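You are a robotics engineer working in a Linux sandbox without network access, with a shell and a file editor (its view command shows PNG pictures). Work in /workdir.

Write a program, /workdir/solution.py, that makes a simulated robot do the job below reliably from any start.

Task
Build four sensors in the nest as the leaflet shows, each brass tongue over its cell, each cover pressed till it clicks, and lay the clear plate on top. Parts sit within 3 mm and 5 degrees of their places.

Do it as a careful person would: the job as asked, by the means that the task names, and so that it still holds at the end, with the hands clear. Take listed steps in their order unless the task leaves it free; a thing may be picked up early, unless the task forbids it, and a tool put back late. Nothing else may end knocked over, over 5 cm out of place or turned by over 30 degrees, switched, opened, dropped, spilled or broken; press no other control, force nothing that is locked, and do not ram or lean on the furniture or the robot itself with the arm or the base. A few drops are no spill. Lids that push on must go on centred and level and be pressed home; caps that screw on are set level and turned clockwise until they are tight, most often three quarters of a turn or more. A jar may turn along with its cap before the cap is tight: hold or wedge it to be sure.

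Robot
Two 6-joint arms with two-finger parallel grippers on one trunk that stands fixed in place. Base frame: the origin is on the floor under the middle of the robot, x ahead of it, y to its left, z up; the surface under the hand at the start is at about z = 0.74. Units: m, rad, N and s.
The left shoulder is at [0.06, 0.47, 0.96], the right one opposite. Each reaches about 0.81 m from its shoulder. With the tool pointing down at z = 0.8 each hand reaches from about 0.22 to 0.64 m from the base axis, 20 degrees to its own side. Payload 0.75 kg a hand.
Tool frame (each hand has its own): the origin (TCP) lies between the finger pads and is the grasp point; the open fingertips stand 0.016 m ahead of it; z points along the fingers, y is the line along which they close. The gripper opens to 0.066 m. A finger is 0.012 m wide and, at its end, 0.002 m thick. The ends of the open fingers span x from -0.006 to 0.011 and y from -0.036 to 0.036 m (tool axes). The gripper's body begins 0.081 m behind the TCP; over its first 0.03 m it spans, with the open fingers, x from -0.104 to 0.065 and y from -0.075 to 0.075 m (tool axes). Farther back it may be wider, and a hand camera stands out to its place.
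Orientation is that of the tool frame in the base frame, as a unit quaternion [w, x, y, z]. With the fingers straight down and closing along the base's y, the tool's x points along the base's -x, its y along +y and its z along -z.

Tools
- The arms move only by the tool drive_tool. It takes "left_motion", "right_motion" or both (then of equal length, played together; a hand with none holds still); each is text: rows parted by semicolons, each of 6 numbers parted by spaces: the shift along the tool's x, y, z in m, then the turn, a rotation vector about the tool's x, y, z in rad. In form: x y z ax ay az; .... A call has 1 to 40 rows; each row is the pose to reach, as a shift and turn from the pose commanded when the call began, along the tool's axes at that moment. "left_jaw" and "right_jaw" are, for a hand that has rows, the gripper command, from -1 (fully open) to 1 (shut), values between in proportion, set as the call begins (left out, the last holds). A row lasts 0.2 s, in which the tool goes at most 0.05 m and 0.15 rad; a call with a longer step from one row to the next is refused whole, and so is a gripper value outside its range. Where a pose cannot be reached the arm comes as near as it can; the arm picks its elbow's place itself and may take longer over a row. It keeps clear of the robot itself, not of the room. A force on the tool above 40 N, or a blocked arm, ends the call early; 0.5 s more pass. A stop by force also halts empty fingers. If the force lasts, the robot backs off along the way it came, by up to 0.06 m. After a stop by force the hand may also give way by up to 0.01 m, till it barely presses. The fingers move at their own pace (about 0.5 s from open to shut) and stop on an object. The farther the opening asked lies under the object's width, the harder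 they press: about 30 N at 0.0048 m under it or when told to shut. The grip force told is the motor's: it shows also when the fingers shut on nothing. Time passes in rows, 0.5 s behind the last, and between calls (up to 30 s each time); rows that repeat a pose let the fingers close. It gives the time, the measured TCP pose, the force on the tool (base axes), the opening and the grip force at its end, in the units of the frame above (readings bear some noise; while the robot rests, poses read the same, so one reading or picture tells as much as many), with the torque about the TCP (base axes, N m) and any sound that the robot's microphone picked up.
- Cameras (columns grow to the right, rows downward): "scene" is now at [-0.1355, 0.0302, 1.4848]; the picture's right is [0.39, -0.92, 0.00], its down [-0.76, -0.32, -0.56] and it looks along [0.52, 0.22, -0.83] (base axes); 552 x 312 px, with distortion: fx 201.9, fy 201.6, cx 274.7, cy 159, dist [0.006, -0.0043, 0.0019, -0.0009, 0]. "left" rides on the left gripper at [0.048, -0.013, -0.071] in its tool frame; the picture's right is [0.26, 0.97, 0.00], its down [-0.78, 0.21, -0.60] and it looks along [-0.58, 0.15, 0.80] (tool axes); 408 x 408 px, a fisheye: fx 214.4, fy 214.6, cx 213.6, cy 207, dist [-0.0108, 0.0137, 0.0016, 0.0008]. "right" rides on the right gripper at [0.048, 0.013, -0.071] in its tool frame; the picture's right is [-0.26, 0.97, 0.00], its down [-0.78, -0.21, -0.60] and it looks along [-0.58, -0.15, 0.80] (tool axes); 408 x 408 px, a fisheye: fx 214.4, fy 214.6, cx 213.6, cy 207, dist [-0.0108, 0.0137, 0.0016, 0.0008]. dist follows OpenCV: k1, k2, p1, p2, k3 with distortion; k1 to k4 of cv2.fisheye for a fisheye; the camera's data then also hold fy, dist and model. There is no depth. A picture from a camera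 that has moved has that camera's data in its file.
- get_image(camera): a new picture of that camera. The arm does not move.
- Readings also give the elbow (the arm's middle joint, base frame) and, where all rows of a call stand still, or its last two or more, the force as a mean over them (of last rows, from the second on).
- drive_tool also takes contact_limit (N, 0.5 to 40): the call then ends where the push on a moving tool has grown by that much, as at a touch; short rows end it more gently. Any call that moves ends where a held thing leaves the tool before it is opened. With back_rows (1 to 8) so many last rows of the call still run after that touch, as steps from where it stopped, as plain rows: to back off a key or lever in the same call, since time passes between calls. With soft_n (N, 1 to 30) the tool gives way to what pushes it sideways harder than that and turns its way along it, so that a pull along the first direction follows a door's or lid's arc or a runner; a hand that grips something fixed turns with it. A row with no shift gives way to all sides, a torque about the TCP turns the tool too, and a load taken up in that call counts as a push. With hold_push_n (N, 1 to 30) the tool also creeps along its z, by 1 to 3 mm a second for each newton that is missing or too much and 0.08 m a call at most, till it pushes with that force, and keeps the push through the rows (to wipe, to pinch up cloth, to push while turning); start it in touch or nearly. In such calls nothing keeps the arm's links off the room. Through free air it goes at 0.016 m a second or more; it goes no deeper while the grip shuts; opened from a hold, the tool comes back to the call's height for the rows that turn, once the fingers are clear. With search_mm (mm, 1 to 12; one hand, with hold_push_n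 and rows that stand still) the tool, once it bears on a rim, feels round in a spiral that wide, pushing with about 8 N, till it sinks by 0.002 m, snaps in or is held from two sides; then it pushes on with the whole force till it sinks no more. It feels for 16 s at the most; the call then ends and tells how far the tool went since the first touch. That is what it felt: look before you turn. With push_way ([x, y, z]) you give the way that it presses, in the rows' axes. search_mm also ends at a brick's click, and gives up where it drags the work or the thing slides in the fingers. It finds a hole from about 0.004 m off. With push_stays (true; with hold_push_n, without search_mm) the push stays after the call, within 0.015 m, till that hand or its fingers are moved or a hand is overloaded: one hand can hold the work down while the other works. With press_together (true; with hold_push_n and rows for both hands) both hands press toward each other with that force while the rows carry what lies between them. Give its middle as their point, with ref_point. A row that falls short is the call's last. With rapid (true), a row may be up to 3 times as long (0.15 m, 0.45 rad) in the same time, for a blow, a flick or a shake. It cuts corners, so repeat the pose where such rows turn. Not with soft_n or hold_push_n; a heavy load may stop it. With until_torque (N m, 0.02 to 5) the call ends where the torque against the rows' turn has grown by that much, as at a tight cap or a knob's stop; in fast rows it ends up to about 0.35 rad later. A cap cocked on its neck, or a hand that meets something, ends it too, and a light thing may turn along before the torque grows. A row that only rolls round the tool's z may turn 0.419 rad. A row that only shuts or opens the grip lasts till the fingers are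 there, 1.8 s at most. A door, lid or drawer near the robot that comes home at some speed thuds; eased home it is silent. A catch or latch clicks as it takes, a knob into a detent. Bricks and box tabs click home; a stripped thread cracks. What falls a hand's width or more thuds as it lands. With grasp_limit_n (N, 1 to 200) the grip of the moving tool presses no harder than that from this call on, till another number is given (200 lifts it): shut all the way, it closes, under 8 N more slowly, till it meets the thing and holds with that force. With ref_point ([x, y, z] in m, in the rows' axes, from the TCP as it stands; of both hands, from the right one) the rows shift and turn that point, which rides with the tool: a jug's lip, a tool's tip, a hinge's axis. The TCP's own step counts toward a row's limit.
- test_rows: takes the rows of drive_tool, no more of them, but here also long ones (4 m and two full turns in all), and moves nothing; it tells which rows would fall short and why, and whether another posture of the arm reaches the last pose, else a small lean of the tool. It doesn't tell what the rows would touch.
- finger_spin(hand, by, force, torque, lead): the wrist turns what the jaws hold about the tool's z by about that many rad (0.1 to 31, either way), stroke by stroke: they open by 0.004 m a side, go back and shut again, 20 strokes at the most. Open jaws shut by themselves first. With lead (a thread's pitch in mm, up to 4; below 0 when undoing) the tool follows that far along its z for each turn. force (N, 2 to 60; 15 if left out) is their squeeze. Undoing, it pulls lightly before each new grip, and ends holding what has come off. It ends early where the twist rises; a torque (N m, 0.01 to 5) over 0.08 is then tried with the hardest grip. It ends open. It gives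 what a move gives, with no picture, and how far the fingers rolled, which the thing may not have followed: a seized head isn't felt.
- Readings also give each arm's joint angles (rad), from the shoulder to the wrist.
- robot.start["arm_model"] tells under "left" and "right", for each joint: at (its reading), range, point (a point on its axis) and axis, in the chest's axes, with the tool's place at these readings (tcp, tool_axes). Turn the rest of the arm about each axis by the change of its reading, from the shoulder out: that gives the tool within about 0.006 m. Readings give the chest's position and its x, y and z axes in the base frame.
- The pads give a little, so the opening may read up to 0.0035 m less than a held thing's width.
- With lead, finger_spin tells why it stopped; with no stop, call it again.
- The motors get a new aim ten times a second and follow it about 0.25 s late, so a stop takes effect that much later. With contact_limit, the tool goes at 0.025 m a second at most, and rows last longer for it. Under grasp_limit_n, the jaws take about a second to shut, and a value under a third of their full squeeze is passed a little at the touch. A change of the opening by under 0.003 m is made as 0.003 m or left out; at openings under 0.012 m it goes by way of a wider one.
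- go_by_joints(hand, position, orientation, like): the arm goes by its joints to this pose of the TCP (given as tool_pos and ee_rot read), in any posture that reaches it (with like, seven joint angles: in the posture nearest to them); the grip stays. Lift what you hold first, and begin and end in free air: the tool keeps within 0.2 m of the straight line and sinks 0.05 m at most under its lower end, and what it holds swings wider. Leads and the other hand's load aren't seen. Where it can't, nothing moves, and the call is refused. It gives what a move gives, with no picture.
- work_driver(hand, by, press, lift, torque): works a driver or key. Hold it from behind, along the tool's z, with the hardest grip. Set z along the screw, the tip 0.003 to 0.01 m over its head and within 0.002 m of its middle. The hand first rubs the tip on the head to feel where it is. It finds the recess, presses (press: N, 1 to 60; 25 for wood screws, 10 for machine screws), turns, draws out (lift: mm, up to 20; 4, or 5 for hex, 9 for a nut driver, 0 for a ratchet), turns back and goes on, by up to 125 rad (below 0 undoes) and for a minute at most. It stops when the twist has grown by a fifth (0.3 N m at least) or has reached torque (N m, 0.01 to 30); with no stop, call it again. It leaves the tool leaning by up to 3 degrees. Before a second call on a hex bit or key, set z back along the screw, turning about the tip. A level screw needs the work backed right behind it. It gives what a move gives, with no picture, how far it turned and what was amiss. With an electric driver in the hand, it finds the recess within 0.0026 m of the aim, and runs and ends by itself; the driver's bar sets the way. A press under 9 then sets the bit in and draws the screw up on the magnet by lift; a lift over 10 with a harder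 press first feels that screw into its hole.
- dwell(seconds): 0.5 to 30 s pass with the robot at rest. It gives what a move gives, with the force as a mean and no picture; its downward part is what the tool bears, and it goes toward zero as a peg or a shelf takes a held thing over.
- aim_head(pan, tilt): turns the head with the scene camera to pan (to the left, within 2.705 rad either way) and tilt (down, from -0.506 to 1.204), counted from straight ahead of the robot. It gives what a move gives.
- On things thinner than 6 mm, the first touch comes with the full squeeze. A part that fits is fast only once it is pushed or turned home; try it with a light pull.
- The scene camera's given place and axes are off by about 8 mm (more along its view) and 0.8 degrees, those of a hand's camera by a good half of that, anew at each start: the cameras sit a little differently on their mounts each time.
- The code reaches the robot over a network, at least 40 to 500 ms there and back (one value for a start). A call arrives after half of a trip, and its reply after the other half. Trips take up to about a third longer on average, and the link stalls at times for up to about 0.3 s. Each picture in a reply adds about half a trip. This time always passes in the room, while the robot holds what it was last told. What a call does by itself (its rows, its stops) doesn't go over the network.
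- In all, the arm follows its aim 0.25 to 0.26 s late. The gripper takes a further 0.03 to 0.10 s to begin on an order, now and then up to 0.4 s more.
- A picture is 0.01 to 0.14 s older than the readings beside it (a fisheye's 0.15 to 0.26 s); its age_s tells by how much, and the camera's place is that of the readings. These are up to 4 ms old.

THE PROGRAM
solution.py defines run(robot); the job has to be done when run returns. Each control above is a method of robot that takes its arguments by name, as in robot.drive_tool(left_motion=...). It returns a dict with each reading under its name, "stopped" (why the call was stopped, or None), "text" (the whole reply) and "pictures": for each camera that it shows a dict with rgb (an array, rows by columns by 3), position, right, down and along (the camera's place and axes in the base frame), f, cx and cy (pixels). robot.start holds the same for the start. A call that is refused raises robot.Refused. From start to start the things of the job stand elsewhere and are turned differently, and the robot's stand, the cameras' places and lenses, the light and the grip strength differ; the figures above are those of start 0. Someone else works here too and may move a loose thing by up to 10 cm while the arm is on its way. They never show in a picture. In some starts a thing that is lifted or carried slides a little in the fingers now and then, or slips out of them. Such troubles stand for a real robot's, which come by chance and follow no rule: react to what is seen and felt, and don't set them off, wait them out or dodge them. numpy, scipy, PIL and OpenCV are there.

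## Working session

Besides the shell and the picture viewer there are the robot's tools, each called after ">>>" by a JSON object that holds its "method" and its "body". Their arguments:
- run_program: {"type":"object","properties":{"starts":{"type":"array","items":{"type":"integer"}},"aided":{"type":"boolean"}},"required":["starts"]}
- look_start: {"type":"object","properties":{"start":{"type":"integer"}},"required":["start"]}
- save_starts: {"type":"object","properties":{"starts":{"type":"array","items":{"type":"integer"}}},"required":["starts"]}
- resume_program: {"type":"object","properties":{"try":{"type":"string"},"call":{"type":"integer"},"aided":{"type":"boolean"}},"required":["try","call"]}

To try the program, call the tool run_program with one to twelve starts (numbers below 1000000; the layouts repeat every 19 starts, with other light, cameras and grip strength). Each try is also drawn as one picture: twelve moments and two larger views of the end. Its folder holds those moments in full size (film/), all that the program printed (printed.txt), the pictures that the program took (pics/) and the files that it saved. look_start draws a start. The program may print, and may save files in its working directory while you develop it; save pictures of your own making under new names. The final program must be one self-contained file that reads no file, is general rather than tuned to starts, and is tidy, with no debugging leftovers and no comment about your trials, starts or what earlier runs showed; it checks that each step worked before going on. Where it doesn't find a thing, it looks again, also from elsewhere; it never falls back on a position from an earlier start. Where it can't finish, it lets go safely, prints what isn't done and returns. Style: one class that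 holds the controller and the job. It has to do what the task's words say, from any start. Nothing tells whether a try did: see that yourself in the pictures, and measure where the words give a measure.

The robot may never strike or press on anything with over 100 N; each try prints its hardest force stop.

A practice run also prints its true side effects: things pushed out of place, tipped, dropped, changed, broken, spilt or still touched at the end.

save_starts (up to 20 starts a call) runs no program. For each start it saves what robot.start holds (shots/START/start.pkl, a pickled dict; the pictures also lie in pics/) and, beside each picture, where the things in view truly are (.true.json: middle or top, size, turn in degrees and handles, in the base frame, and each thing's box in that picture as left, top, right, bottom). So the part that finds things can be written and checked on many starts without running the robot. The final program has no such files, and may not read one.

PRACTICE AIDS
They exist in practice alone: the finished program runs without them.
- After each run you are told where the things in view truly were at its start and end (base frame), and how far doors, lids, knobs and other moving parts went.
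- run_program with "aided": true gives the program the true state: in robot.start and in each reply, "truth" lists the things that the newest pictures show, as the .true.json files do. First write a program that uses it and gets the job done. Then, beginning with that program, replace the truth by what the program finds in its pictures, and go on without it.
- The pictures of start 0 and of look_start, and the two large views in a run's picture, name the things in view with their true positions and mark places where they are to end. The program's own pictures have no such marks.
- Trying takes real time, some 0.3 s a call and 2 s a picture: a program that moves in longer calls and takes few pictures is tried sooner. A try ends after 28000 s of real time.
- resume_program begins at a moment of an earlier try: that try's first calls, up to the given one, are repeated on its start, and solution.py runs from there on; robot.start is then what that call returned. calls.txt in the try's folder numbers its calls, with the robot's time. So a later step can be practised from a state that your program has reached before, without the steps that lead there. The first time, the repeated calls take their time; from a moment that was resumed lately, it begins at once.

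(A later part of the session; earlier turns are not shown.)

```bash
cd /workdir && cat src/c_vis.py src/d_find.py
```

```text
# ---------------------------------------------------------------- fitting shapes to pictures
# A view is a hand camera's picture with the camera's pose T, the picture's colour gradients and a
# mask (free) of the pixels that the gripper itself doesn't cover.

CONTRAST = np.array([[1 / 3, 1 / 3, 1 / 3], [1.5, -1.5, 0], [0.75, 0.75, -1.5]], np.float32)


def make_view(picture):
    view = Record(rgb=picture["rgb"], focal=np.array([picture["f"], picture["fy"]]),
                  centre=np.array([picture["cx"], picture["cy"]]), bend=np.array(picture["dist"]), T=np.eye(4))
    smooth = cv2.GaussianBlur(view.rgb.astype(np.float32), (0, 0), 0.6)
    view.slopes = [cv2.Sobel(smooth, cv2.CV_32F, 1 - k, k, scale=1 / 8) for k in (0, 1)]
    rows, columns = np.indices(view.rgb.shape[:2])
    view.lit = np.hypot(columns - view.centre[0], rows - view.centre[1]) < 1.11 * view.focal[0]
    view.free, view.blurred, view.colours = view.lit, {}, colour_classes(view.rgb)
    return view


def to_pixels(view, points):
    """Where points given in the camera's axes show in its fisheye picture."""
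    radius = np.maximum(norm(points[..., :2]), 1e-12)
    angle = np.arctan2(radius, points[..., 2])
    scale = angle * np.polyval([*view.bend[::-1], 1], angle ** 2) / radius
    return points[..., :2] * scale[..., None] * view.focal + view.centre


def project(view, points):
    return to_pixels(view, apply(inverse(view.T), points))


def on_plane(view, pixels, z):
    """Where the rays through these pixels meet the level plane at height z."""
    way = (np.asarray(pixels, float) - view.centre) / view.focal
    angle = bent = norm(way)
    for _ in range(8):
        angle = bent / np.polyval([*view.bend[::-1], 1], np.minimum(angle, 1.2) ** 2)
    rays = np.concatenate([unit(way) * np.sin(angle)[..., None], np.cos(angle)[..., None]], -1) @ view.T[:3, :3].T
    return view.T[:3, 3] + rays * ((z - view.T[2, 3]) / np.minimum(rays[..., 2:], -0.02))


def sample(image, pixels, how=cv2.INTER_LINEAR):
    pixels = np.asarray(pixels, np.float32)
    grid = pixels.reshape(-1, pixels.shape[-2], 2)
    return cv2.remap(image, grid, None, how).reshape(pixels.shape[:-1] + image.shape[2:])


def is_free(view, pixels):
    return sample(view.free.astype(np.uint8), pixels, cv2.INTER_NEAREST) > 0


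def silhouette(view, solids, margin):
    """The mask of the pixels that these solids cover, widened by some pixels."""
    mask = np.zeros(view.free.shape, np.uint8)
    for solid in solids:
        points = apply(inverse(view.T), solid.corners)
        hull = cv2.convexHull((points[:, :2] / np.maximum(points[:, 2:], 2 * MM)).astype(np.float32))[:, 0]
        rays = unit(ring(hull, 1.0))
        outline = rays[:, None] + (np.roll(rays, -1, 0) - rays)[:, None] * np.linspace(0, 1, 12)[:, None]
        cv2.fillPoly(mask, [np.round(to_pixels(view, outline.reshape(-1, 3))).astype(np.int32)], 1)
    return cv2.dilate(mask, cv2.getStructuringElement(cv2.MORPH_ELLIPSE, (2 * margin + 1,) * 2)) > 0


def hidden(points, eye, solids):
    """Which points the solids hide from the eye."""
    covered = np.zeros(len(points), bool)
    distance, way = norm(eye - points), unit(eye - points)
    for solid in solids:
        middle = solid.corners.mean(0)
        near = np.flatnonzero(way @ unit(eye - middle) > np.sqrt(max(
            1 - (norm(solid.corners - middle).max() / norm(eye - middle)) ** 2, 0)) - 1e-4)
        height = points[near] @ solid.planes[:, :3].T + solid.planes[:, 3] + 0.05 * MM
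        rate = way[near] @ solid.planes[:, :3].T
        meets = -height / np.where(np.abs(rate) < 1e-9, 1e-9, rate)
        enters = np.where(rate < 0, meets, 0).max(1, initial=0)
        leaves = np.minimum(np.where(rate >= 0, meets, 9).min(1), distance[near])
        covered[near] |= leaves - enters > 0.4 * MM
    return covered


def edges_in_view(view, shape, T, others=()):
    """The indices and weights of the shape's edge points that should show."""
    eye = apply(inverse(T), view.T[:3, 3])
    first, second = (((eye - shape.at) * face).sum(1) > 0 for face in (shape.face, shape.other))
    weight = np.where(first != second, shape.rim, (first & second) * shape.crease)
    i = np.flatnonzero(weight > 0)
    i = i[is_free(view, project(view, apply(T, shape.at[i])))]
    i = i[~hidden(shape.at[i], eye, shape.solids)]
    i = i[~hidden(apply(T, shape.at[i]), view.T[:3, 3], others)]
    return i, weight[i]


def edge_pixels(view, shape, T, i):
    """Each edge point's pixel, outward normal there, length in pixels, and how its pixel moves with it."""
    seen = inverse(view.T) @ T
    points = apply(seen, shape.at[i])
    pixels = to_pixels(view, points)
    rate = (to_pixels(view, points[:, None] + 1e-5 * seen[:3, :3].T) - pixels[:, None]) * 1e5
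    along, outward = (np.einsum("ni,nij->nj", way[i], rate) for way in (shape.way, shape.out))
    normal = unit(along)[:, ::-1] * (-1, 1)
    normal *= np.where((normal * outward).sum(1) < 0, -1, 1)[:, None]
    return pixels, normal, norm(along) * shape.length[i], rate


def edge_strength(slopes, pixels, normal, tint, how):
    """How strong an edge across the normal each pixel shows, and how well it runs the right way."""
    right, down = (sample(slope, pixels, how) for slope in slopes)
    across = right * normal[..., :1] + down * normal[..., 1:]
    size, askew = norm(across @ CONTRAST.T), norm((down * normal[..., :1] - right * normal[..., 1:]) @ CONTRAST.T)
    strength = np.where(tint.any(-1), np.maximum((across * tint).sum(-1), 0), size)
    return strength, size ** 2 / (size ** 2 + 2 * askew ** 2 + 1e-6)


def match_edges(view, shape, T, i, reach):
    """How far along its normal each point finds its edge, how clear that is, and how the pose moves it."""
    pixels, normal, length, rate = edge_pixels(view, shape, T, i)
    steps = np.arange(-reach - 0.5, reach + 0.75, 0.5)
    strength, aligned = edge_strength(view.slopes, pixels[:, None] + steps[:, None] * normal[:, None],
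                                      normal[:, None], shape.tint[i, None], cv2.INTER_CUBIC)
    before, here, after = strength[:, :-2], strength[:, 1:-1], strength[:, 2:]
    clear = here / (here + 6) * aligned[:, 1:-1] * (here >= before) * (here > after) * (here > 1.5)
    best = np.arange(len(i)), (clear * np.exp(-(steps[1:-1] / reach) ** 2)).argmax(1)
    curve = np.minimum(before[best] - 2 * here[best] + after[best], -1e-6)
    offset = steps[best[1] + 1] + 0.25 * np.clip((before[best] - after[best]) / curve, -1, 1)
    pull = np.einsum("nij,nj->ni", rate, normal)
    return offset, clear[best], np.minimum(length, 4) / 3, np.c_[pull, np.cross(shape.at[i], pull)]


def spread(shift, lift, tilt, yaw):
    """The covariance of a pose with these deviations along and about its level and upright axes."""
    return np.diag(np.array([shift, shift, lift, tilt, tilt, yaw]) ** 2)


def fit(views, shape, T, cov, reaches=(4, 3, 2, 2), expected=None, others=(), slack=0.0):
    """Refines the pose T, expected with covariance cov; each camera may be off by slack."""
    expected, prior, size = T if expected is None else expected, np.linalg.inv(cov), 6 + 3 * len(views)
    for turn, reach in enumerate(reaches):
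        if turn in (0, 2):
            shown = [edges_in_view(view, shape, T, others) for view in views]
            if sum(len(i) for i, _ in shown) < 8:
                return Record(T=T, cov=cov, score=0.0, amount=0.0)
            shifts = np.zeros(size - 6)
        rows = []
        for k, (view, (i, weight)) in enumerate(zip(views, shown)):
            if len(i):
                own = slice(3 * k, 3 * k + 3)
                offset, clear, share, rate = match_edges(view, shape, T @ pose(shifts[own]), i, reach)
                extra = np.zeros((len(i), size - 6))
                extra[:, own] = rate[:, :3]
                rows.append(np.c_[offset, clear, share * weight, rate, extra])
        offset, clear, weight, *_ = (table := np.vstack(rows)).T
        J, step = table[:, 3:], np.zeros(size)
        hold = np.eye(size) / max(slack, 1e-7) ** 2
        hold[:6, :6] = prior
        for k in range(5):
            trust = weight * clear / (1 + ((offset - J @ step) / max(0.5, reach / (1.5 + k))) ** 2) ** 2
            trust = trust / max(0.5, reach / 4) ** 2
            system = J.T @ (J * trust[:, None]) + hold
            step = np.linalg.solve(system, J.T @ (trust * offset) - hold @ np.r_[change(expected, T), shifts])
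        T, shifts = changed(T, step[:6]), shifts + step[6:]
    score = (weight * clear * np.exp(-(offset - J @ step) ** 2 / 0.8)).sum() / weight.sum()
    return Record(T=T, cov=np.linalg.inv(system)[:6, :6], score=score, amount=weight.sum())


def grid(*axes):
    """All combinations of (half range, step) along some axes."""
    ticks = [np.arange(-round(half / step), round(half / step) + 1) * step for half, step in axes]
    return np.stack(np.meshgrid(*ticks), -1).reshape(-1, len(axes))


def sweep(view, shape, T, shifts, blur, others=()):
    """The edge strength under the shape's outline for each of these shifts (in base axes) of its pose."""
    i, weight = edges_in_view(view, shape, T, others)
    if len(i) < 8:
        return np.zeros(len(shifts))
    if blur not in view.blurred:
        view.blurred[blur] = [cv2.GaussianBlur(s * view.free[..., None], (0, 0), blur) * (1 + blur) for s in view.slopes]
    _, normal, length, _ = edge_pixels(view, shape, T, i)
    total = np.cumsum(weight * np.minimum(length, 4))
    pick = np.searchsorted(total, (np.arange(100) + 0.5) / 100 * total[-1])
    pixels = project(view, apply(T, shape.at[i[pick]]) + shifts[:, None])
    strength, aligned = edge_strength(view.blurred[blur], pixels, normal[pick], shape.tint[i[pick]], cv2.INTER_LINEAR)
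    return (strength / (strength + 10) * aligned).mean(1)


def search(view, shape, poses, shifts, blur=1.5, keep=3, others=()):
    """The few best, clearly different, among all these poses with all these shifts."""
    scores = np.array([sweep(view, shape, T, shifts, blur, others) for T in poses])
    marks, found, outlines = shape.at[::max(1, len(shape.at) // 12)], [], []
    for k in np.argsort(-scores.ravel())[:200]:
        T = pose(shifts[k % len(shifts)]) @ poses[k // len(shifts)]
        outline = project(view, apply(T, marks))
        if all(norm(outline - other).mean() > 2.5 * blur for other in outlines):
            found.append(T)
            outlines.append(outline)
            if len(found) == keep:
                break
    return found


def best_of(fits):
    return max(fits, key=lambda result: result.score, default=Record(score=0.0, amount=0.0))


# ---------------------------------------------------------------- finding things by colour

MAT_HEIGHT = 0.75
CLEAR_SIGHT = np.array([-np.sin(0.22), 0, np.cos(0.22)])
SURVEY = ((0.46, 0.44, -1.57, 0), (0.46, 0.24, -1.57, 0), (0.46, 0.04, -1.57, 0),
          (0.58, 0.14, 0, 0), (0.58, 0.36, 0, 0), (0.36, 0.34, 0, 0), (0.35, 0.08, 0.4, 0))
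CALIBRATION_VIEWS = ((0.2, -2.2, 0.1), (0.17, -1.0, 0.55), (0.17, 0.1, 0.0), (0.17, 1.1, 0.55), (0.2, 2.3, 0.1))
ALL_ROUND = ((0.2, -1.8, 0.0), (0.2, 0.0, 0.0), (0.2, 1.8, 0.0), (0.17, 0.0, 0.45))
CLOSE_VIEWS = ((0.12, 1.6, 0.35), (0.12, -1.6, 0.35), (0.12, 0.0, 0.6))


def whiten(cov):
    return np.linalg.inv(np.linalg.cholesky(cov))


def red_marks(view, z):
    """The middles of the red patches on the plane at height z that are as large as the nest's arrows."""
    r, g, b = np.moveaxis(cv2.GaussianBlur(view.rgb.astype(np.float32), (0, 0), 0.8), -1, 0)
    red = (r - 2 * g + b > 0.1 * (r + g + b) + 6) & (r > 1.25 * g) & (r > b) & view.free
    marks = []
    for outline in cv2.findContours(red.astype(np.uint8), cv2.RETR_EXTERNAL, cv2.CHAIN_APPROX_NONE)[0]:
        points = on_plane(view, outline[:, 0], z)
        moments = cv2.moments((points[:, :2] / MM).astype(np.float32))
        if 50 < moments["m00"] < 450 and norm(points - view.T[:3, 3]).max() < 0.42:
            marks.append((moments["m00"], np.array([moments["m10"], moments["m01"], 0]) / moments["m00"] * MM + z * UP))
    return [middle for _, middle in sorted(marks, key=lambda m: -m[0])[:6]]


MAT, WOOD, GREEN, BRASS, GREY, BLACK, GLARE = range(7)
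HUES = np.array([[-0.55, 0.0], [0.25, -0.38], [-0.55, -0.62], [0.2, -0.95], [0.0, 0.02]], np.float32)


def colour_classes(rgb):
    """Each pixel's colour class, after balancing the picture's cast and brightness on the mat."""
    smooth = cv2.GaussianBlur(rgb.astype(np.float32), (0, 0), 0.8) + 6
    hue, light = np.log(smooth[..., ::2] / smooth[..., 1:2]), smooth[..., 1]
    teal = (hue[..., 0] < -0.25) & (hue[..., 1] - hue[..., 0] > 0.25) & (light > 50)
    level = 150
    if teal.sum() > 1000:
        hue, level = hue + np.clip(HUES[MAT] - np.median(hue[teal], 0), -0.15, 0.15) * (0.6, 1), np.median(light[teal])
    classes = norm(hue[..., None, :] - HUES).argmin(-1).astype(np.uint8)
    classes[(light < 0.6 * level) & ((classes == GREY) | (light < 0.22 * level))] = BLACK
    classes[smooth.min(-1) > 215] = GLARE
    return classes


def patch(x0, x1, y0, y1, z, *colours):
    """Points on a top face, with the colour classes that it may show."""
    points = grid((0.5, 0.25), (0.5, 0.25)) * (x1 - x0, y1 - y0) + ((x0 + x1) / 2, (y0 + y1) / 2)
    return ring(points, z) * MM, colours


# For each kind of part: how many there are; the height at which it usually rests over the mat; the
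# step and the reach of a search; the turn after which it looks the same and the step of the turns
# tried; the blob that betrays it (height, inner and outer radius, worth of each colour class); its paint.
KINDS = dict(
    plate=Record(sure=0.33, count=1, rest=8 * MM, grain=3 * MM, reach=9 * MM, period=180, turn=3,
                 blob=(30, 12, 30, {BLACK: 1}),
                 paint=[patch(-8, 8, -8, 8, 34, BLACK), patch(24, 100, -30, 30, 12, MAT, GREY, WOOD, GLARE),
                        patch(-100, -24, -30, 30, 12, MAT, GREY, WOOD, GLARE)]),
    shell=Record(sure=0.33, count=4, rest=0, grain=4 * MM, reach=24 * MM, period=360, turn=10,
                 blob=(8, 15, 50, {BLACK: 1, GREY: 0.6, BRASS: 1}),
                 paint=[patch(-21, -14, -3.5, 3.5, FLOOR, BRASS, WOOD, GLARE), patch(7, 22, -8, 8, FLOOR, BLACK, GREY),
                        patch(-7, -2, -11, 11, FLOOR, BLACK, GREY)]),
    cover=Record(sure=0.55, count=4, rest=0, grain=4 * MM, reach=24 * MM, period=180, turn=10,
                 blob=(11, 15, 46, {GREY: 1, GLARE: 0.9, BLACK: 0.7}),
                 paint=[patch(x - 6, x + 6, -11, 11, 12, GREY, GLARE, BLACK) for x in (-19, 19)]),
    module=Record(sure=0.3, count=4, rest=0, grain=2.2 * MM, reach=11 * MM, period=360, turn=15,
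                  blob=(5, 12, 28, {GREEN: 1.6, BRASS: 1, GLARE: 0.5, GREY: 0.2}),
                  paint=[patch(-10, 10, y - 0.5, y + 0.5, 5.1, GREEN, GLARE) for y in (-9.3, 9.3)]
                  + [patch(-25, -14, -1, 1, 6, BRASS, WOOD, GLARE)]),
    cell=Record(sure=0.5, count=4, rest=8 * MM, grain=2 * MM, reach=10 * MM, period=1, turn=1,
                blob=(12, 10, 21, {GREY: 1, GLARE: 1, BLACK: 1, WOOD: 0.9}),
                paint=[patch(-7, 7, -7, 7, 5, GREY, GLARE, BLACK, WOOD)]))

MAP_STEP = 2 * MM
MAP = np.stack(np.meshgrid(np.arange(0.2, 0.76, MAP_STEP), np.arange(-0.64, 0.64, MAP_STEP), indexing="ij"), -1)
LEVEL = [np.eye(4)]
TILTS, SLIGHT_TILTS = ([about(2, way) @ about(0, angle * DEG) @ about(2, -way)
                        for angle in angles for way in np.arange(8) * np.pi / 4] for angles in ((22, 45), (3, 9)))


def sharpness(view, points):
    """How finely a view shows a level surface at these points, in pixels per square mm."""
    way = view.T[:3, 3] - points
    upright = way[..., 2] / norm(way)
    return (view.focal[0] * MM / norm(way)) ** 2 * upright * (upright > 0.45) * is_free(view, project(view, points))


def colour_map(views, z):
    """The share of each colour class on the level plane at height z; all zero where no view shows it."""
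    points = np.dstack([MAP, np.full(MAP.shape[:2], z)])
    shares = np.zeros(MAP.shape[:2] + (GLARE + 1,), np.float32)
    for view in views:
        fine = sharpness(view, points)
        classes = sample(view.colours, project(view, points), cv2.INTER_NEAREST)
        shares += np.eye(GLARE + 1, dtype=np.float32)[classes] * (fine ** 2 * (fine > 0.2))[..., None]
    return shares / np.maximum(shares.sum(-1, keepdims=True), 1e-9)


def map_cell(points):
    cells = np.round((points[..., :2] - MAP[0, 0]) / MAP_STEP).astype(int)
    return tuple(np.clip(cells[..., k], 0, MAP.shape[k] - 1) for k in (0, 1))


def map_outline(solids):
    """The map's cells over which these solids stand."""
    mask = np.zeros(MAP.shape[:2], np.uint8)
    for solid in solids:
        cells = np.round((solid.corners[:, :2] - MAP[0, 0]) / MAP_STEP)[:, ::-1].astype(np.int32)
        cv2.fillConvexPoly(mask, cv2.convexHull(cells), 1)
    return mask > 0


def map_distance(mask):
    """Each cell's distance from the masked ones."""
    return cv2.distanceTransform((~mask).astype(np.uint8), cv2.DIST_L2, 5) * MAP_STEP


def mat_outline(shares):
    """The map's cells inside the mat's edge."""
    teal = cv2.morphologyEx((shares[..., MAT] > 0.6).astype(np.uint8), cv2.MORPH_OPEN, np.ones((7, 7), np.uint8))
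    box = cv2.boxPoints(cv2.minAreaRect(cv2.findNonZero(teal)))
    return cv2.fillConvexPoly(np.zeros_like(teal), np.round(box).astype(np.int32), 1) > 0


def blobs(views, kind, ground, allowed):
    """The places where the colours hint at a part of this kind, the likeliest first."""
    height, inner, outer, worth = KINDS[kind].blob
    value = colour_map(views, ground + height * MM) @ np.array([worth.get(c, 0) for c in range(GLARE + 1)], np.float32)
    distance = norm(grid((outer + 4, 2), (outer + 4, 2))).reshape(2 * round(outer / 2 + 2) + 1, -1)
    core, halo = distance <= inner, np.abs(distance - outer) <= 4
    response = cv2.filter2D(value * allowed, -1, core / core.sum()) - 0.8 * cv2.filter2D(value * allowed, -1, halo / halo.sum())
    places = []
    while response.max() > 0.15 and len(places) < 14:
        place = MAP[np.unravel_index(response.argmax(), response.shape)]
        places.append(np.r_[place, ground + height * MM])
        response[norm(MAP - place) < outer * MM] = 0
    return places


def paint_match(views, kind, T):
    """The share of a part's patches that show their colours."""
    shares = []
    for points, colours in KINDS[kind].paint:
        pixels = [(view, project(view, apply(T, points))) for view in views]
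        seen = np.concatenate([sample(view.colours, p, cv2.INTER_NEAREST)[is_free(view, p)] for view, p in pixels])
        shares.append(np.isin(seen, colours).mean() if len(seen) else 0.7)
    return np.mean(shares)


def judged(result, views, kind):
    """Weighs a fit's score by the part's colours."""
    result.score *= 0.3 + 0.7 * paint_match(views, kind, result.T)
    return result


def identify(views, kind, place, ground, tilts):
    """The best fit of a part of this kind round a place, in the views that show it best."""
    traits, shape = KINDS[kind], SHAPES[kind]
    around = place + ring(circle(traits.blob[2] * 0.7 * MM, sides=8), 0)
    worth = [sharpness(view, around).mean() * (sharpness(view, around) > 0).mean() ** 2 for view in views]
    views = [views[k] for k in np.argsort(worth)[::-1][:3] if worth[k] > 0.3 * max(worth)]
    upright = tilts is LEVEL
    middle = pose(-UP * (place[2] - ground - traits.rest))
    poses = [pose(place) @ tilt @ about(2, yaw * DEG) @ middle for tilt in tilts
             for yaw in np.arange(0, traits.period, traits.turn * (1 if upright else 1.5))]
    cov = spread(10 * MM, 6 * MM, 0.02 if upright else 0.3, 0.2)
    fits = []
    for view in views[:2 if upright else 1]:
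        sight = place - view.T[:3, 3]
        steps = grid((traits.reach, traits.grain), (traits.reach, traits.grain), (10 * MM * (norm(sight) < 0.17), 10 * MM))
        shifts = steps * (1, 1, 0) + steps[:, 2:] * sight / sight[2]
        blur = round(0.55 * traits.grain * view.focal[0] / norm(sight) * 2) / 2
        for T in search(view, shape, poses, shifts, blur, 2 if upright else 6):
            T = fit([view], shape, T, cov, (2 * blur + 2, 2 * blur + 1, blur + 2, 3)).T
            along = grid((16 * MM, 2 * MM)) * unit(T[:3, 3] - view.T[:3, 3])
            T = pose(along[sum(sweep(other, shape, T, along, 2.0) for other in views).argmax()]) @ T
            fits.append(judged(fit(views, shape, T, cov, (6, 4, 3, 2, 2), slack=2 * MM), views, kind))
    return best_of(fits)
```

```bash
cd /workdir && cat src/e_plan.py src/f_ctl.py
```

```text
# ---------------------------------------------------------------- grips, seats and clearances

WIDEST = 0.066
OPEN_GRIPPER = joined([GRIPPER_BODY, finger_shape(WIDEST)])
PARKED = dict(left=pose((0.33, 0.52, 0.95)) @ DOWN, right=pose((0.33, -0.52, 0.95)) @ DOWN)
MAT_THICKNESS = 11 * MM

# Where each part sits (a shell in its pocket, the plate on the nest, the rest in the shell), how far
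# over that place it meets its guides, how much play these leave, and its weight.
SEATS = dict(shell=Record(T=np.eye(4), entry=5 * MM, play=1.5 * MM, weight=0.3),
             cell=Record(T=pose((CELL_X * MM, 0, FLOOR * MM)), entry=3 * MM, play=1.0 * MM, weight=0.0),
             module=Record(T=pose((MODULE_X * MM, 0, FLOOR * MM)), entry=3 * MM, play=1.0 * MM, weight=0.0),
             cover=Record(T=pose((0, 0, 9.3 * MM)), entry=3 * MM, play=1.0 * MM, weight=0.1),
             plate=Record(T=pose((0, 0, 20.5 * MM)), entry=21.5 * MM, play=1.5 * MM, weight=2.5))
COVER_HOME = pose((0, 0, 8 * MM))
ENDS = {kind: np.array([[-x, 0, 0], [x, 0, 0], [0, -y, 0], [0, y, 0]]) * MM
        for kind, (x, y) in dict(shell=(36, 17), cell=(12, 12), module=(11, 10), cover=(36, 17), plate=(103, 20)).items()}


def misplacement(kind, seat, T):
    """How far the ends and sides of a part lie from their places, in its seat's axes."""
    miss = apply(inverse(seat) @ T, ENDS[kind]) - ENDS[kind]
    if kind == "cell":
        miss[:, :2] = apply(inverse(seat), T[:3, 3])[:2]
    return miss


def make_grips(width, turns, height, steepest=45, rough=False):
    """Tool poses in a part's axes: the pads' lowest point at this height, the tool leaning about the closing line."""
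    grips = []
    for turn in turns:
        for lean in np.arange(-steepest, steepest + 1, 5) * DEG:
            corner = TIP + (4.8 * MM * np.clip(lean / 0.4, -1, 1), 0, 0)
            z = (height - min(2.5 * abs(lean), 1.3)) * MM + (4.8 * MM - abs(corner[0] - TIP[0])) * abs(np.sin(lean))
            T = flat(0, 0, z, turn * DEG) @ about(1, -lean) @ DOWN @ pose(-corner)
            grips.append(Record(T=T, width=width * MM, rough=rough, cost=3 * rough + ((lean + 0.15) / 0.5) ** 2))
    return grips


def beside_stem(grips, level):
    """These grips, shifted to either side until the fingers clear the shell's stem, which lies lower by level."""
    edges = np.vstack([np.linspace((x0, 0, 15.75), (x1, 0, -44), 80) for x0, x1 in ((-1.7, -23.3), (7.9, 19.8))]) * MM
    shifted = []
    for grip in grips:
        x, _, z = (apply(grip.T, edges) / MM + level * UP).T
        for side in (-1, 1):
            shift = 3.5 + max((half - side * x[z < top]).max(initial=0) for half, top in ((8.9, 8), (6.75, 18.5)))
            if shift < 25:
                shifted.append(Record(T=pose((side * shift * MM, 0, 0)) @ grip.T, width=grip.width, rough=False,
                                      cost=grip.cost + (shift / 25) ** 4))
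    return shifted


GRIPS = dict(
    shell=beside_stem(make_grips(34, (0, 180), 3.4), 0),
    cell=make_grips(24.5, (0, 90, 180, 270), 2.0),
    module=make_grips(23, (0, 180), 2.0) + make_grips(34.7, (48.5, 131.5, 228.5, 311.5), 2.0, rough=True),
    cover=beside_stem(make_grips(34, (0, 180), 4.5), LEDGE),
    plate=make_grips(30, range(0, 360, 15), 17, 55))


def pressing_poses(arm, point):
    """Tool poses, with their costs, that put the shut fingers' end on a point and lean only in the arm's plane."""
    outward = np.arctan2(*(point - arm.shoulder)[1::-1])
    for lean in np.arange(0, 0.9, 0.05):
        for turn in (0, np.pi / 2, -np.pi / 2):
            corner = TIP + (4.8 * MM * min(lean / 0.1, 1) * np.cos(turn), 0, 0)
            yield flat(*point, outward) @ about(1, -lean) @ DOWN @ about(2, turn) @ pose(-corner), lean ** 2 + 0.2 * abs(turn)


def look_alikes(kind, T):
    """The poses in which a part looks the same."""
    turns = dict(cell=range(0, 360, 15), cover=(0, 180), plate=(0, 180)).get(kind, (0,))
    return [T @ about(2, turn * DEG) for turn in turns]


def strain(arm, T):
    """The cost of working at these tool poses: high near the arm's limits, infinite beyond them."""
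    within = reachable(arm, T, 2 * MM) & reachable(arm, pose(UP * 0.02) @ T, 1 * MM)
    cost = np.maximum(stretch(arm, T) - 0.57, 0) ** 2 / 0.022 ** 2 + (joints_for(arm, T)[..., 5] / 3) ** 6
    return np.where(within, cost, np.inf)


def drawn_in(arm, T):
    """The pose, drawn toward the shoulder as far as the arm's reach demands."""
    inward = unit((arm.shoulder - T[:3, 3] + HAND * T[:3, 2]) * (1, 1, 0))
    for distance in np.arange(0, 0.2, 1 * MM):
        if reachable(arm, pose(inward * distance) @ T):
            return pose(inward * distance) @ T
    return T


def depth_gap(points, solids, most):
    """The least distance of the points from the solids, negative inside them, up to a bound."""
    for solid in solids:
        low, high = solid.corners.min(0) - most, solid.corners.max(0) + most
        near = points[((points > low) & (points < high)).all(1)]
        most = (near @ solid.planes[:, :3].T + solid.planes[:, 3]).max(1).min(initial=most)
    return most


def distance_between(mover, T, fixed, most=0.012):
    points, solids = apply(T, mover.at), moved_solids(mover.solids, T)
    low, high = points.min(0) - most, points.max(0) + most
    near = [s for s in fixed.solids if (s.corners.max(0) > low).all() and (s.corners.min(0) < high).all()]
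    inside = fixed.at[((fixed.at > low) & (fixed.at < high)).all(1)]
    return min(depth_gap(points, near, most), depth_gap(inside, solids, most))


def droop(arm, q):
    """How far each joint sags under its load, and by how much more it trails through friction."""
    lever = -jacobian(arm, q, (0, 0, -0.11))[2]
    sag = lever * (0, 0.043, 0.033, 0.2, 0.023, 0)
    if arm.held is not None:
        sag = sag - jacobian(arm, q, TIP)[2] * SEATS[arm.held.kind].weight / STIFFNESS
    return sag, np.array([0.0045, 0.0015, 0.006, 0.001, 0.0, 0.003]) + np.abs(lever) * (0, 0.022, 0, 0, 0, 0)


STIFFNESS = np.array([43, 265, 227, 15, 37, 15])


def within_reach(q):
    return np.clip(q, JOINT_LOW + (0, 0, 0.13, 0, 0, -0.05), JOINT_HIGH + 0.05)


def slide_spread(held, deviations):
    """The covariance of a held part's pose, from deviations along and about the tool's axes at the fingertips."""
    X = pose(-TIP) @ held
    A = np.kron(np.eye(2), X[:3, :3].T)
    A[:3, 3:] = X[:3, :3].T @ np.cross(np.eye(3), X[:3, 3]).T
    return A @ np.diag(np.square(deviations)) @ A.T


# ---------------------------------------------------------------- the controller and the job

STEPS = ([("shell", (0, 1, 2, 3))] + [(kind, pockets) for pockets in ((0,), (1, 2, 3)) for kind in ("cell", "module", "cover")]
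         + [("plate", (0,))])
OPEN_WIDE, OPEN_NARROW = 10 * MM, 5 * MM
RELAY_COST = 4.0
PADS = TIP + np.array([[0, -0.02, 0], [0, 0.02, 0]])
AIMS = np.array([(0, 0), (0, 0), (0, 0), (0, 0), (0.6, 0.6), (-0.6, -0.6), (0.6, -0.6), (-0.6, 0.6), (0, 0)]) @ np.eye(2, 3)
PRESSES = (8, 14, 18, 21, 24, 27, 30, 33, 36)
MOST_SETBACKS, MOST_SURVEYS, MOST_MOVES = 40, 6, 12
NEST_SURE = 0.3
TURNABOUT = np.array([0.002, 0.001, 0.001, 0.004, 0.004, 0.004])


class Mishap(Exception):
    """A step went wrong in a way that can be made good."""


class CannotFinish(Exception):
    """The job can't be carried on."""


class SensorBuilder:
    """Drives both arms, keeps track of the things on the bench and does the job."""

    def __init__(self, robot):
        self.robot, self.reading = robot, robot.start
        self.arms = [self.new_arm("left", -1), self.new_arm("right", 1)]
        self.nest, self.mat_height, self.far_edge = None, MAT_HEIGHT, 0.68
        self.loose, self.sensors = [], [{} for _ in POCKETS]
        self.missing, self.attempts, self.surveys = [], [], 0
        self.nest_lost = self.snapped = False
        self.mat = self.taken = None

    def new_arm(self, name, side):
        arm = Record(name=name, side=side, shoulder=np.array([0.06, -0.47 * side, 0.96]), offset=np.zeros(6),
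                     command=None, goal=None, way=np.zeros(6), adrift=False, held=None, dropped=False, parked=True)
        picture = self.reading["pictures"][name]
        axes = Rotation.from_matrix(np.c_[picture["right"], picture["down"], picture["along"]]).as_matrix()
        arm.mount = inverse(self.read_pose(arm)) @ pose(picture["position"], axes)
        return arm

    # ------------------------------------------------------------ moving

    def read_pose(self, arm):
        w, x, y, z = self.reading[arm.name + "_ee_rot"]
        return pose(self.reading[arm.name + "_tool_pos"], Rotation.from_quat([x, y, z, w]).as_matrix())

    def gap(self, arm):
        return self.reading[arm.name + "_finger_gap"]

    def joints(self, arm):
        return joints_for(arm, self.read_pose(arm)) + arm.offset

    def tool(self, arm):
        return tool_pose(arm, self.joints(arm))

    def anchor(self, arm, T):
        """Goes to a pose given outright, so that the pose from which rows count is known."""
        x, y, z, w = Rotation.from_matrix(T[:3, :3]).as_quat()
        self.reading = self.robot.go_by_joints(
            hand=arm.name, position=T[:3, 3].tolist(), orientation=[float(w), float(x), float(y), float(z)],
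            like=np.insert(joints_for(arm, T), 2, 0).tolist())
        arm.command, arm.goal, arm.adrift = T, self.joints(arm), False

    def regain(self, arm):
        """Backs off upward after a stop and anchors the arm anew."""
        self.lift(arm, 0.05, 0.01)
        self.anchor(arm, arm.command)

    def send(self, arm, aims, gap=None):
        """Plays joint aims as rows."""
        rows, last = [], arm.command
        for aim in aims:
            start = joints_for(arm, last)
            step = change(last, tool_pose(arm, aim))
            count = int(max(norm(step[:3]) / 0.04, np.abs(aim - start).sum() / 0.2, norm(step[3:]) / 0.125)) + 1
            rows += [tool_pose(arm, start + (aim - start) * (k + 1) / count) for k in range(count)]
            last = rows[-1]
        for first in range(0, len(rows), 40):
            batch = rows[first:first + 40]
            order = {arm.name + "_motion": "; ".join(" ".join(f"{v:.6f}" for v in change(arm.command, T)) for T in batch)}
            if gap is not None:
                order[arm.name + "_jaw"] = float(np.clip(1 - 2 * gap / WIDEST, -1, 1))
            self.reading = self.robot.drive_tool(**order)
            arm.command = batch[-1]
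            self.snapped |= "snap" in (self.reading.get("heard") or "")
            arm.dropped = "left the tool" in (self.reading["stopped"] or "")
            if self.reading["stopped"]:
                arm.command, arm.goal, arm.adrift = self.read_pose(arm), self.joints(arm), True
                raise Mishap(self.reading["stopped"].split(";")[0])

    def follow(self, arm, path, gap=None):
        """Follows joint angles, leading each joint by as much as its load and friction hold it back."""
        aims = []
        for q in path:
            arm.way, arm.goal = np.clip(arm.way + (q - arm.goal) / TURNABOUT, -1, 1), q
            sag, friction = droop(arm, q)
            aims.append(within_reach(q - arm.offset - sag + friction * arm.way))
        self.send(arm, aims + aims[-1:], gap)

    def glide(self, arm, T, step=8 * MM, gap=None):
        """Moves the tool in a straight line to a pose."""
        start = tool_pose(arm, arm.goal)
        way = change(start, T)
        count = int(max(norm(way[:3]) / step, norm(way[3:]) / 0.08)) + 1
        self.follow(arm, [joints_for(arm, changed(start, way * (k + 1) / count)) for k in range(count)], gap)

    def lift(self, arm, height, step=4 * MM, gap=None):
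        self.glide(arm, drawn_in(arm, raised(tool_pose(arm, arm.goal), height)), step, gap)

    def set_gap(self, arm, gap):
        self.send(arm, [joints_for(arm, arm.command)] * 4, gap)

    def nudge(self, arm, drop, points, shifts, step=1.5 * MM):
        """Lowers the tool while the wrist alone, which sticks least, shifts these points of it sideways."""
        rows = np.vstack([jacobian(arm, arm.goal, point)[:2, 3:] for point in points])
        wrist = np.linalg.solve(rows.T @ rows + np.eye(3) * 1e-4, rows.T @ shifts[:, :2].ravel())
        start = tool_pose(arm, arm.goal + np.r_[0, 0, 0, wrist])
        drop += (apply(start, points) - apply(tool_pose(arm, arm.goal), points))[:, 2].mean()
        count = int(abs(drop) / step) + 1
        self.follow(arm, [joints_for(arm, raised(start, -drop * (k + 1) / count)) for k in range(count)])

    def home_in(self, arm, T, points, gains=(1.0, 0.7, 0.5, 0.5, 0.5, 0.5)):
        """Comes down onto a pose in ever shorter steps; the waning gain averages out the arm's tremor."""
        for k, gain in enumerate(gains):
            miss = apply(self.tool(arm), points) - apply(T, points)
            above = miss[:, 2].mean()
            if k >= 2 and abs(above) < 1.2 * MM and norm(miss[:, :2]).max() < 1.0 * MM:
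                return
            self.nudge(arm, min(0.55 * above + 1 * MM, above) * (abs(above) > 1.2 * MM), points, -gain * miss)

    def aloft(self, arm, T):
        """The pose, raised over all that stands on the bench and kept off the leaflet behind it."""
        points = OPEN_GRIPPER.at if arm.held is None else np.vstack(
            [OPEN_GRIPPER.at, apply(arm.held.grip, SHAPES[arm.held.kind].at)])
        points = apply(T, points)
        rise = max(self.mat_height + NEST_HEIGHT + PIN_HEIGHT + 0.018 - points[:, 2].min(), 0)
        back = max((points[:, 0] - 0.4 * (points[:, 2] + rise - self.mat_height)).max() - self.far_edge, 0)
        return drawn_in(arm, pose((-back, 0, rise)) @ T)

    def travel(self, arm, T, gap=None):
        """Goes up, across and down to a pose, with the other arm out of the way."""
        for other in self.arms:
            if other is not arm and not other.parked:
                self.park(other)
        arm.parked = False
        here, there = tool_pose(arm, arm.goal), self.aloft(arm, T)
        start, end = joints_for(arm, self.aloft(arm, here)), joints_for(arm, there)
        if norm(tool_pose(arm, start)[:3, 3] - here[:3, 3]) > 4 * MM:
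            self.glide(arm, tool_pose(arm, start), step=0.02)
        count = int(np.abs(end - start).max() / 0.1) + 1
        across = [tool_pose(arm, start + (end - start) * (k + 1) / count) for k in range(count)]
        self.follow(arm, [joints_for(arm, self.aloft(arm, S)) for S in across], gap)
        if norm(there[:3, 3] - T[:3, 3]) > 1 * MM:
            self.glide(arm, T, step=0.015)

    def park(self, arm):
        arm.parked = True
        self.travel(arm, PARKED[arm.name])
        arm.parked = True

    # ------------------------------------------------------------ looking

    def look(self, arm):
        view = make_view(self.robot.get_image(camera=arm.name)["pictures"][arm.name])
        view.arm, view.q, view.gap = arm, self.joints(arm) - arm.offset, self.gap(arm)
        return self.placed(view)

    @staticmethod
    def placed(view):
        """Gives a view its camera's pose and its gripper's mask, by the arm's present calibration."""
        arm = view.arm
        view.T = arm.mount
        view.between = view.lit & ~silhouette(view, BODY_IN_VIEW.solids, 3)
        view.free = view.between & ~silhouette(view, finger_shape(view.gap).solids, 3)
        view.T, view.blurred = tool_pose(arm, view.q + arm.offset) @ arm.mount, {}
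        return view

    def viewpoint(self, arm, point, distance, twist, lean=0.0):
        """A tool pose well above the bench from which the camera sees the point clear of the fingers."""
        outward = np.arctan2(*(point - arm.shoulder)[1::-1])
        for tilt in np.arange(lean, 1.0, 0.05):
            aimed = flat(*point, outward) @ about(1, -tilt) @ about(2, twist) @ about(1, 0.15) @ DOWN
            for away in np.arange(distance, 0.4, 0.01):
                T = aimed @ pose(-arm.mount[:3, 3] - away * CLEAR_SIGHT)
                if apply(T, OPEN_GRIPPER.at)[:, 2].min() > self.mat_height + 0.1:
                    break
            if reachable(arm, T, 0.012):
                return T
        return None

    def look_at(self, arm, point, stations):
        """Pictures of a point from those stations (distance, twist, lean) that the arm can reach."""
        for station in stations:
            if (T := self.viewpoint(arm, point, *station)) is not None:
                self.travel(arm, self.aloft(arm, T), WIDEST if arm.held is None else None)
                yield self.look(arm)

    def nearest_arm(self, point):
        return min(self.arms, key=lambda arm: norm(point - arm.shoulder) + 0.03 * arm.parked)

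    def survey(self, arm):
        """Pictures of this arm's half of the bench; each new survey is taken from other places."""
        views, aside = [], (0, 1, -1)[self.surveys % 3]
        for x, y, twist, lean in SURVEY:
            point = np.array([x - 0.02 * aside, -arm.side * (y + 0.05 * aside), self.mat_height])
            outward = np.arctan2(*(point - arm.shoulder)[1::-1])
            views += self.look_at(arm, point, [(0.225, arm.side * (twist + 0.4 * aside) - outward, lean)])
        return views

    # ------------------------------------------------------------ calibrating

    def calibrate_mount(self, arm, views):
        """Finds where the camera sits on the gripper from the fingers' outlines."""
        plain = [Record(**{**vars(view), "T": arm.mount, "free": view.lit, "blurred": {}}) for view in views]
        fingers, cov = finger_shape(views[0].gap), spread(6 * MM, 6 * MM, 0.006, 0.006)
        shifts = grid((12 * MM, 1.5 * MM), (12 * MM, 1.5 * MM), (9 * MM, 3 * MM))
        found = best_of(fit(plain, fingers, T, cov, (5, 4, 3, 2, 2), np.eye(4))
                        for view in plain[:3] for T in search(view, fingers, [np.eye(4)], shifts, keep=2))
        arm.mount = arm.seen_mount = inverse(found.T) @ arm.mount
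        arm.mount_cov = found.cov * len(views) + spread(0.1 * MM, 0.1 * MM, 0.001, 0.001)
        return found.score

    def spot_nest(self, view, cov):
        """Finds the nest anywhere in a view, starting from pairs of its red arrows."""
        height = self.mat_height + NEST_HEIGHT
        arrows, guesses = red_marks(view, height), []
        known = [apply(pocket, ARROW_MIDDLE) for pocket in POCKETS]
        for k, a in enumerate(arrows):
            for b in arrows[:k]:
                for c, d in ((0, 1), (1, 0), (0, 2), (2, 0), (0, 3), (1, 2)):
                    if abs(norm(b - a) / norm(known[d] - known[c]) - 1) < 0.16:
                        yaw = np.arctan2(*(b - a)[1::-1]) - np.arctan2(*(known[d] - known[c])[1::-1])
                        guesses.append(flat(*(a + b) / 2, yaw) @ pose(-(known[c] + known[d]) / 2))
        guesses.sort(key=lambda T: -sum(min(norm(apply(T, known) - a)) < 0.02 for a in arrows))
        return best_of(fit([view], SHAPES["nest"], T, cov, (14, 10, 8, 6, 4, 3, 2, 2)) for T in guesses[:6])

    def calibrate_joints(self, sightings):
        """Finds the joints' offsets, the cameras' mounts and the nest's pose that best explain the sightings."""
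        first = levelled(self.nest.T)

        def unpack(x):
            for k, arm in enumerate(self.arms):
                arm.offset = x[12 * k:12 * k + 6]
                arm.mount = inverse(changed(np.eye(4), x[12 * k + 6:12 * k + 12])) @ arm.seen_mount
            self.nest.T = first @ flat(*x[24:])

        def misfit(x):
            unpack(x)
            terms = [[(self.nest.T[2, 3] - NEST_HEIGHT - MAT_HEIGHT) / 0.01]]
            for k, arm in enumerate(self.arms):
                terms += [arm.offset / 0.04, whiten(arm.mount_cov) @ x[12 * k + 6:12 * k + 12]]
            for view, seen, weight in sightings:
                camera = tool_pose(view.arm, view.q + view.arm.offset) @ view.arm.mount
                terms.append(weight @ change(camera @ seen, self.nest.T))
            return np.concatenate(terms)

        result = least_squares(misfit, np.zeros(28), loss="soft_l1", f_scale=2.0, x_scale=0.01)
        unpack(result.x)
        self.mat_height = self.nest.T[2, 3] - NEST_HEIGHT
        return np.sqrt(np.mean(result.fun[25:] ** 2))

    def sight_nest(self, views):
        """The views that show the nest well, each with the nest's pose in its camera's axes and a weight."""
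        sightings = []
        for view in views:
            found = self.spot_nest(self.placed(view), spread(0.03, 0.02, 0.08, 0.15))
            if found.score > 0.33 and found.amount > 150:
                weight = whiten(4 * found.cov + spread(0.6 * MM, 0.6 * MM, 0.003, 0.003))
                self.nest = self.nest or Record(T=found.T)
                sightings.append((view, inverse(view.T) @ nearest_half_turn(found.T, self.nest.T), weight))
        return sightings

    def get_bearings(self):
        """Surveys the bench, finds the nest and calibrates both arms on it; gives the pictures taken."""
        for arm in self.arms:
            self.anchor(arm, PARKED[arm.name])
        while self.surveys < 3:
            views, self.nest, fingers_seen = [], None, True
            for arm in self.arms:
                own = self.survey(arm)
                fingers_seen &= self.calibrate_mount(arm, own) > 0.35
                views += own
            self.surveys += 1
            sightings = self.sight_nest(views)
            if sightings and fingers_seen:
                near = [view for arm in self.arms[::-1] for view in self.look_at(arm, self.nest.T[:3, 3], CALIBRATION_VIEWS)]
                sightings += self.sight_nest(near)
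                fewest = min(sum(view.arm is arm for view, _, _ in sightings) for arm in self.arms)
                if fewest >= 3 and self.calibrate_joints(sightings) < 1.8:
                    return [self.placed(view) for view in views + near]
        raise CannotFinish("the nest was not found")
```

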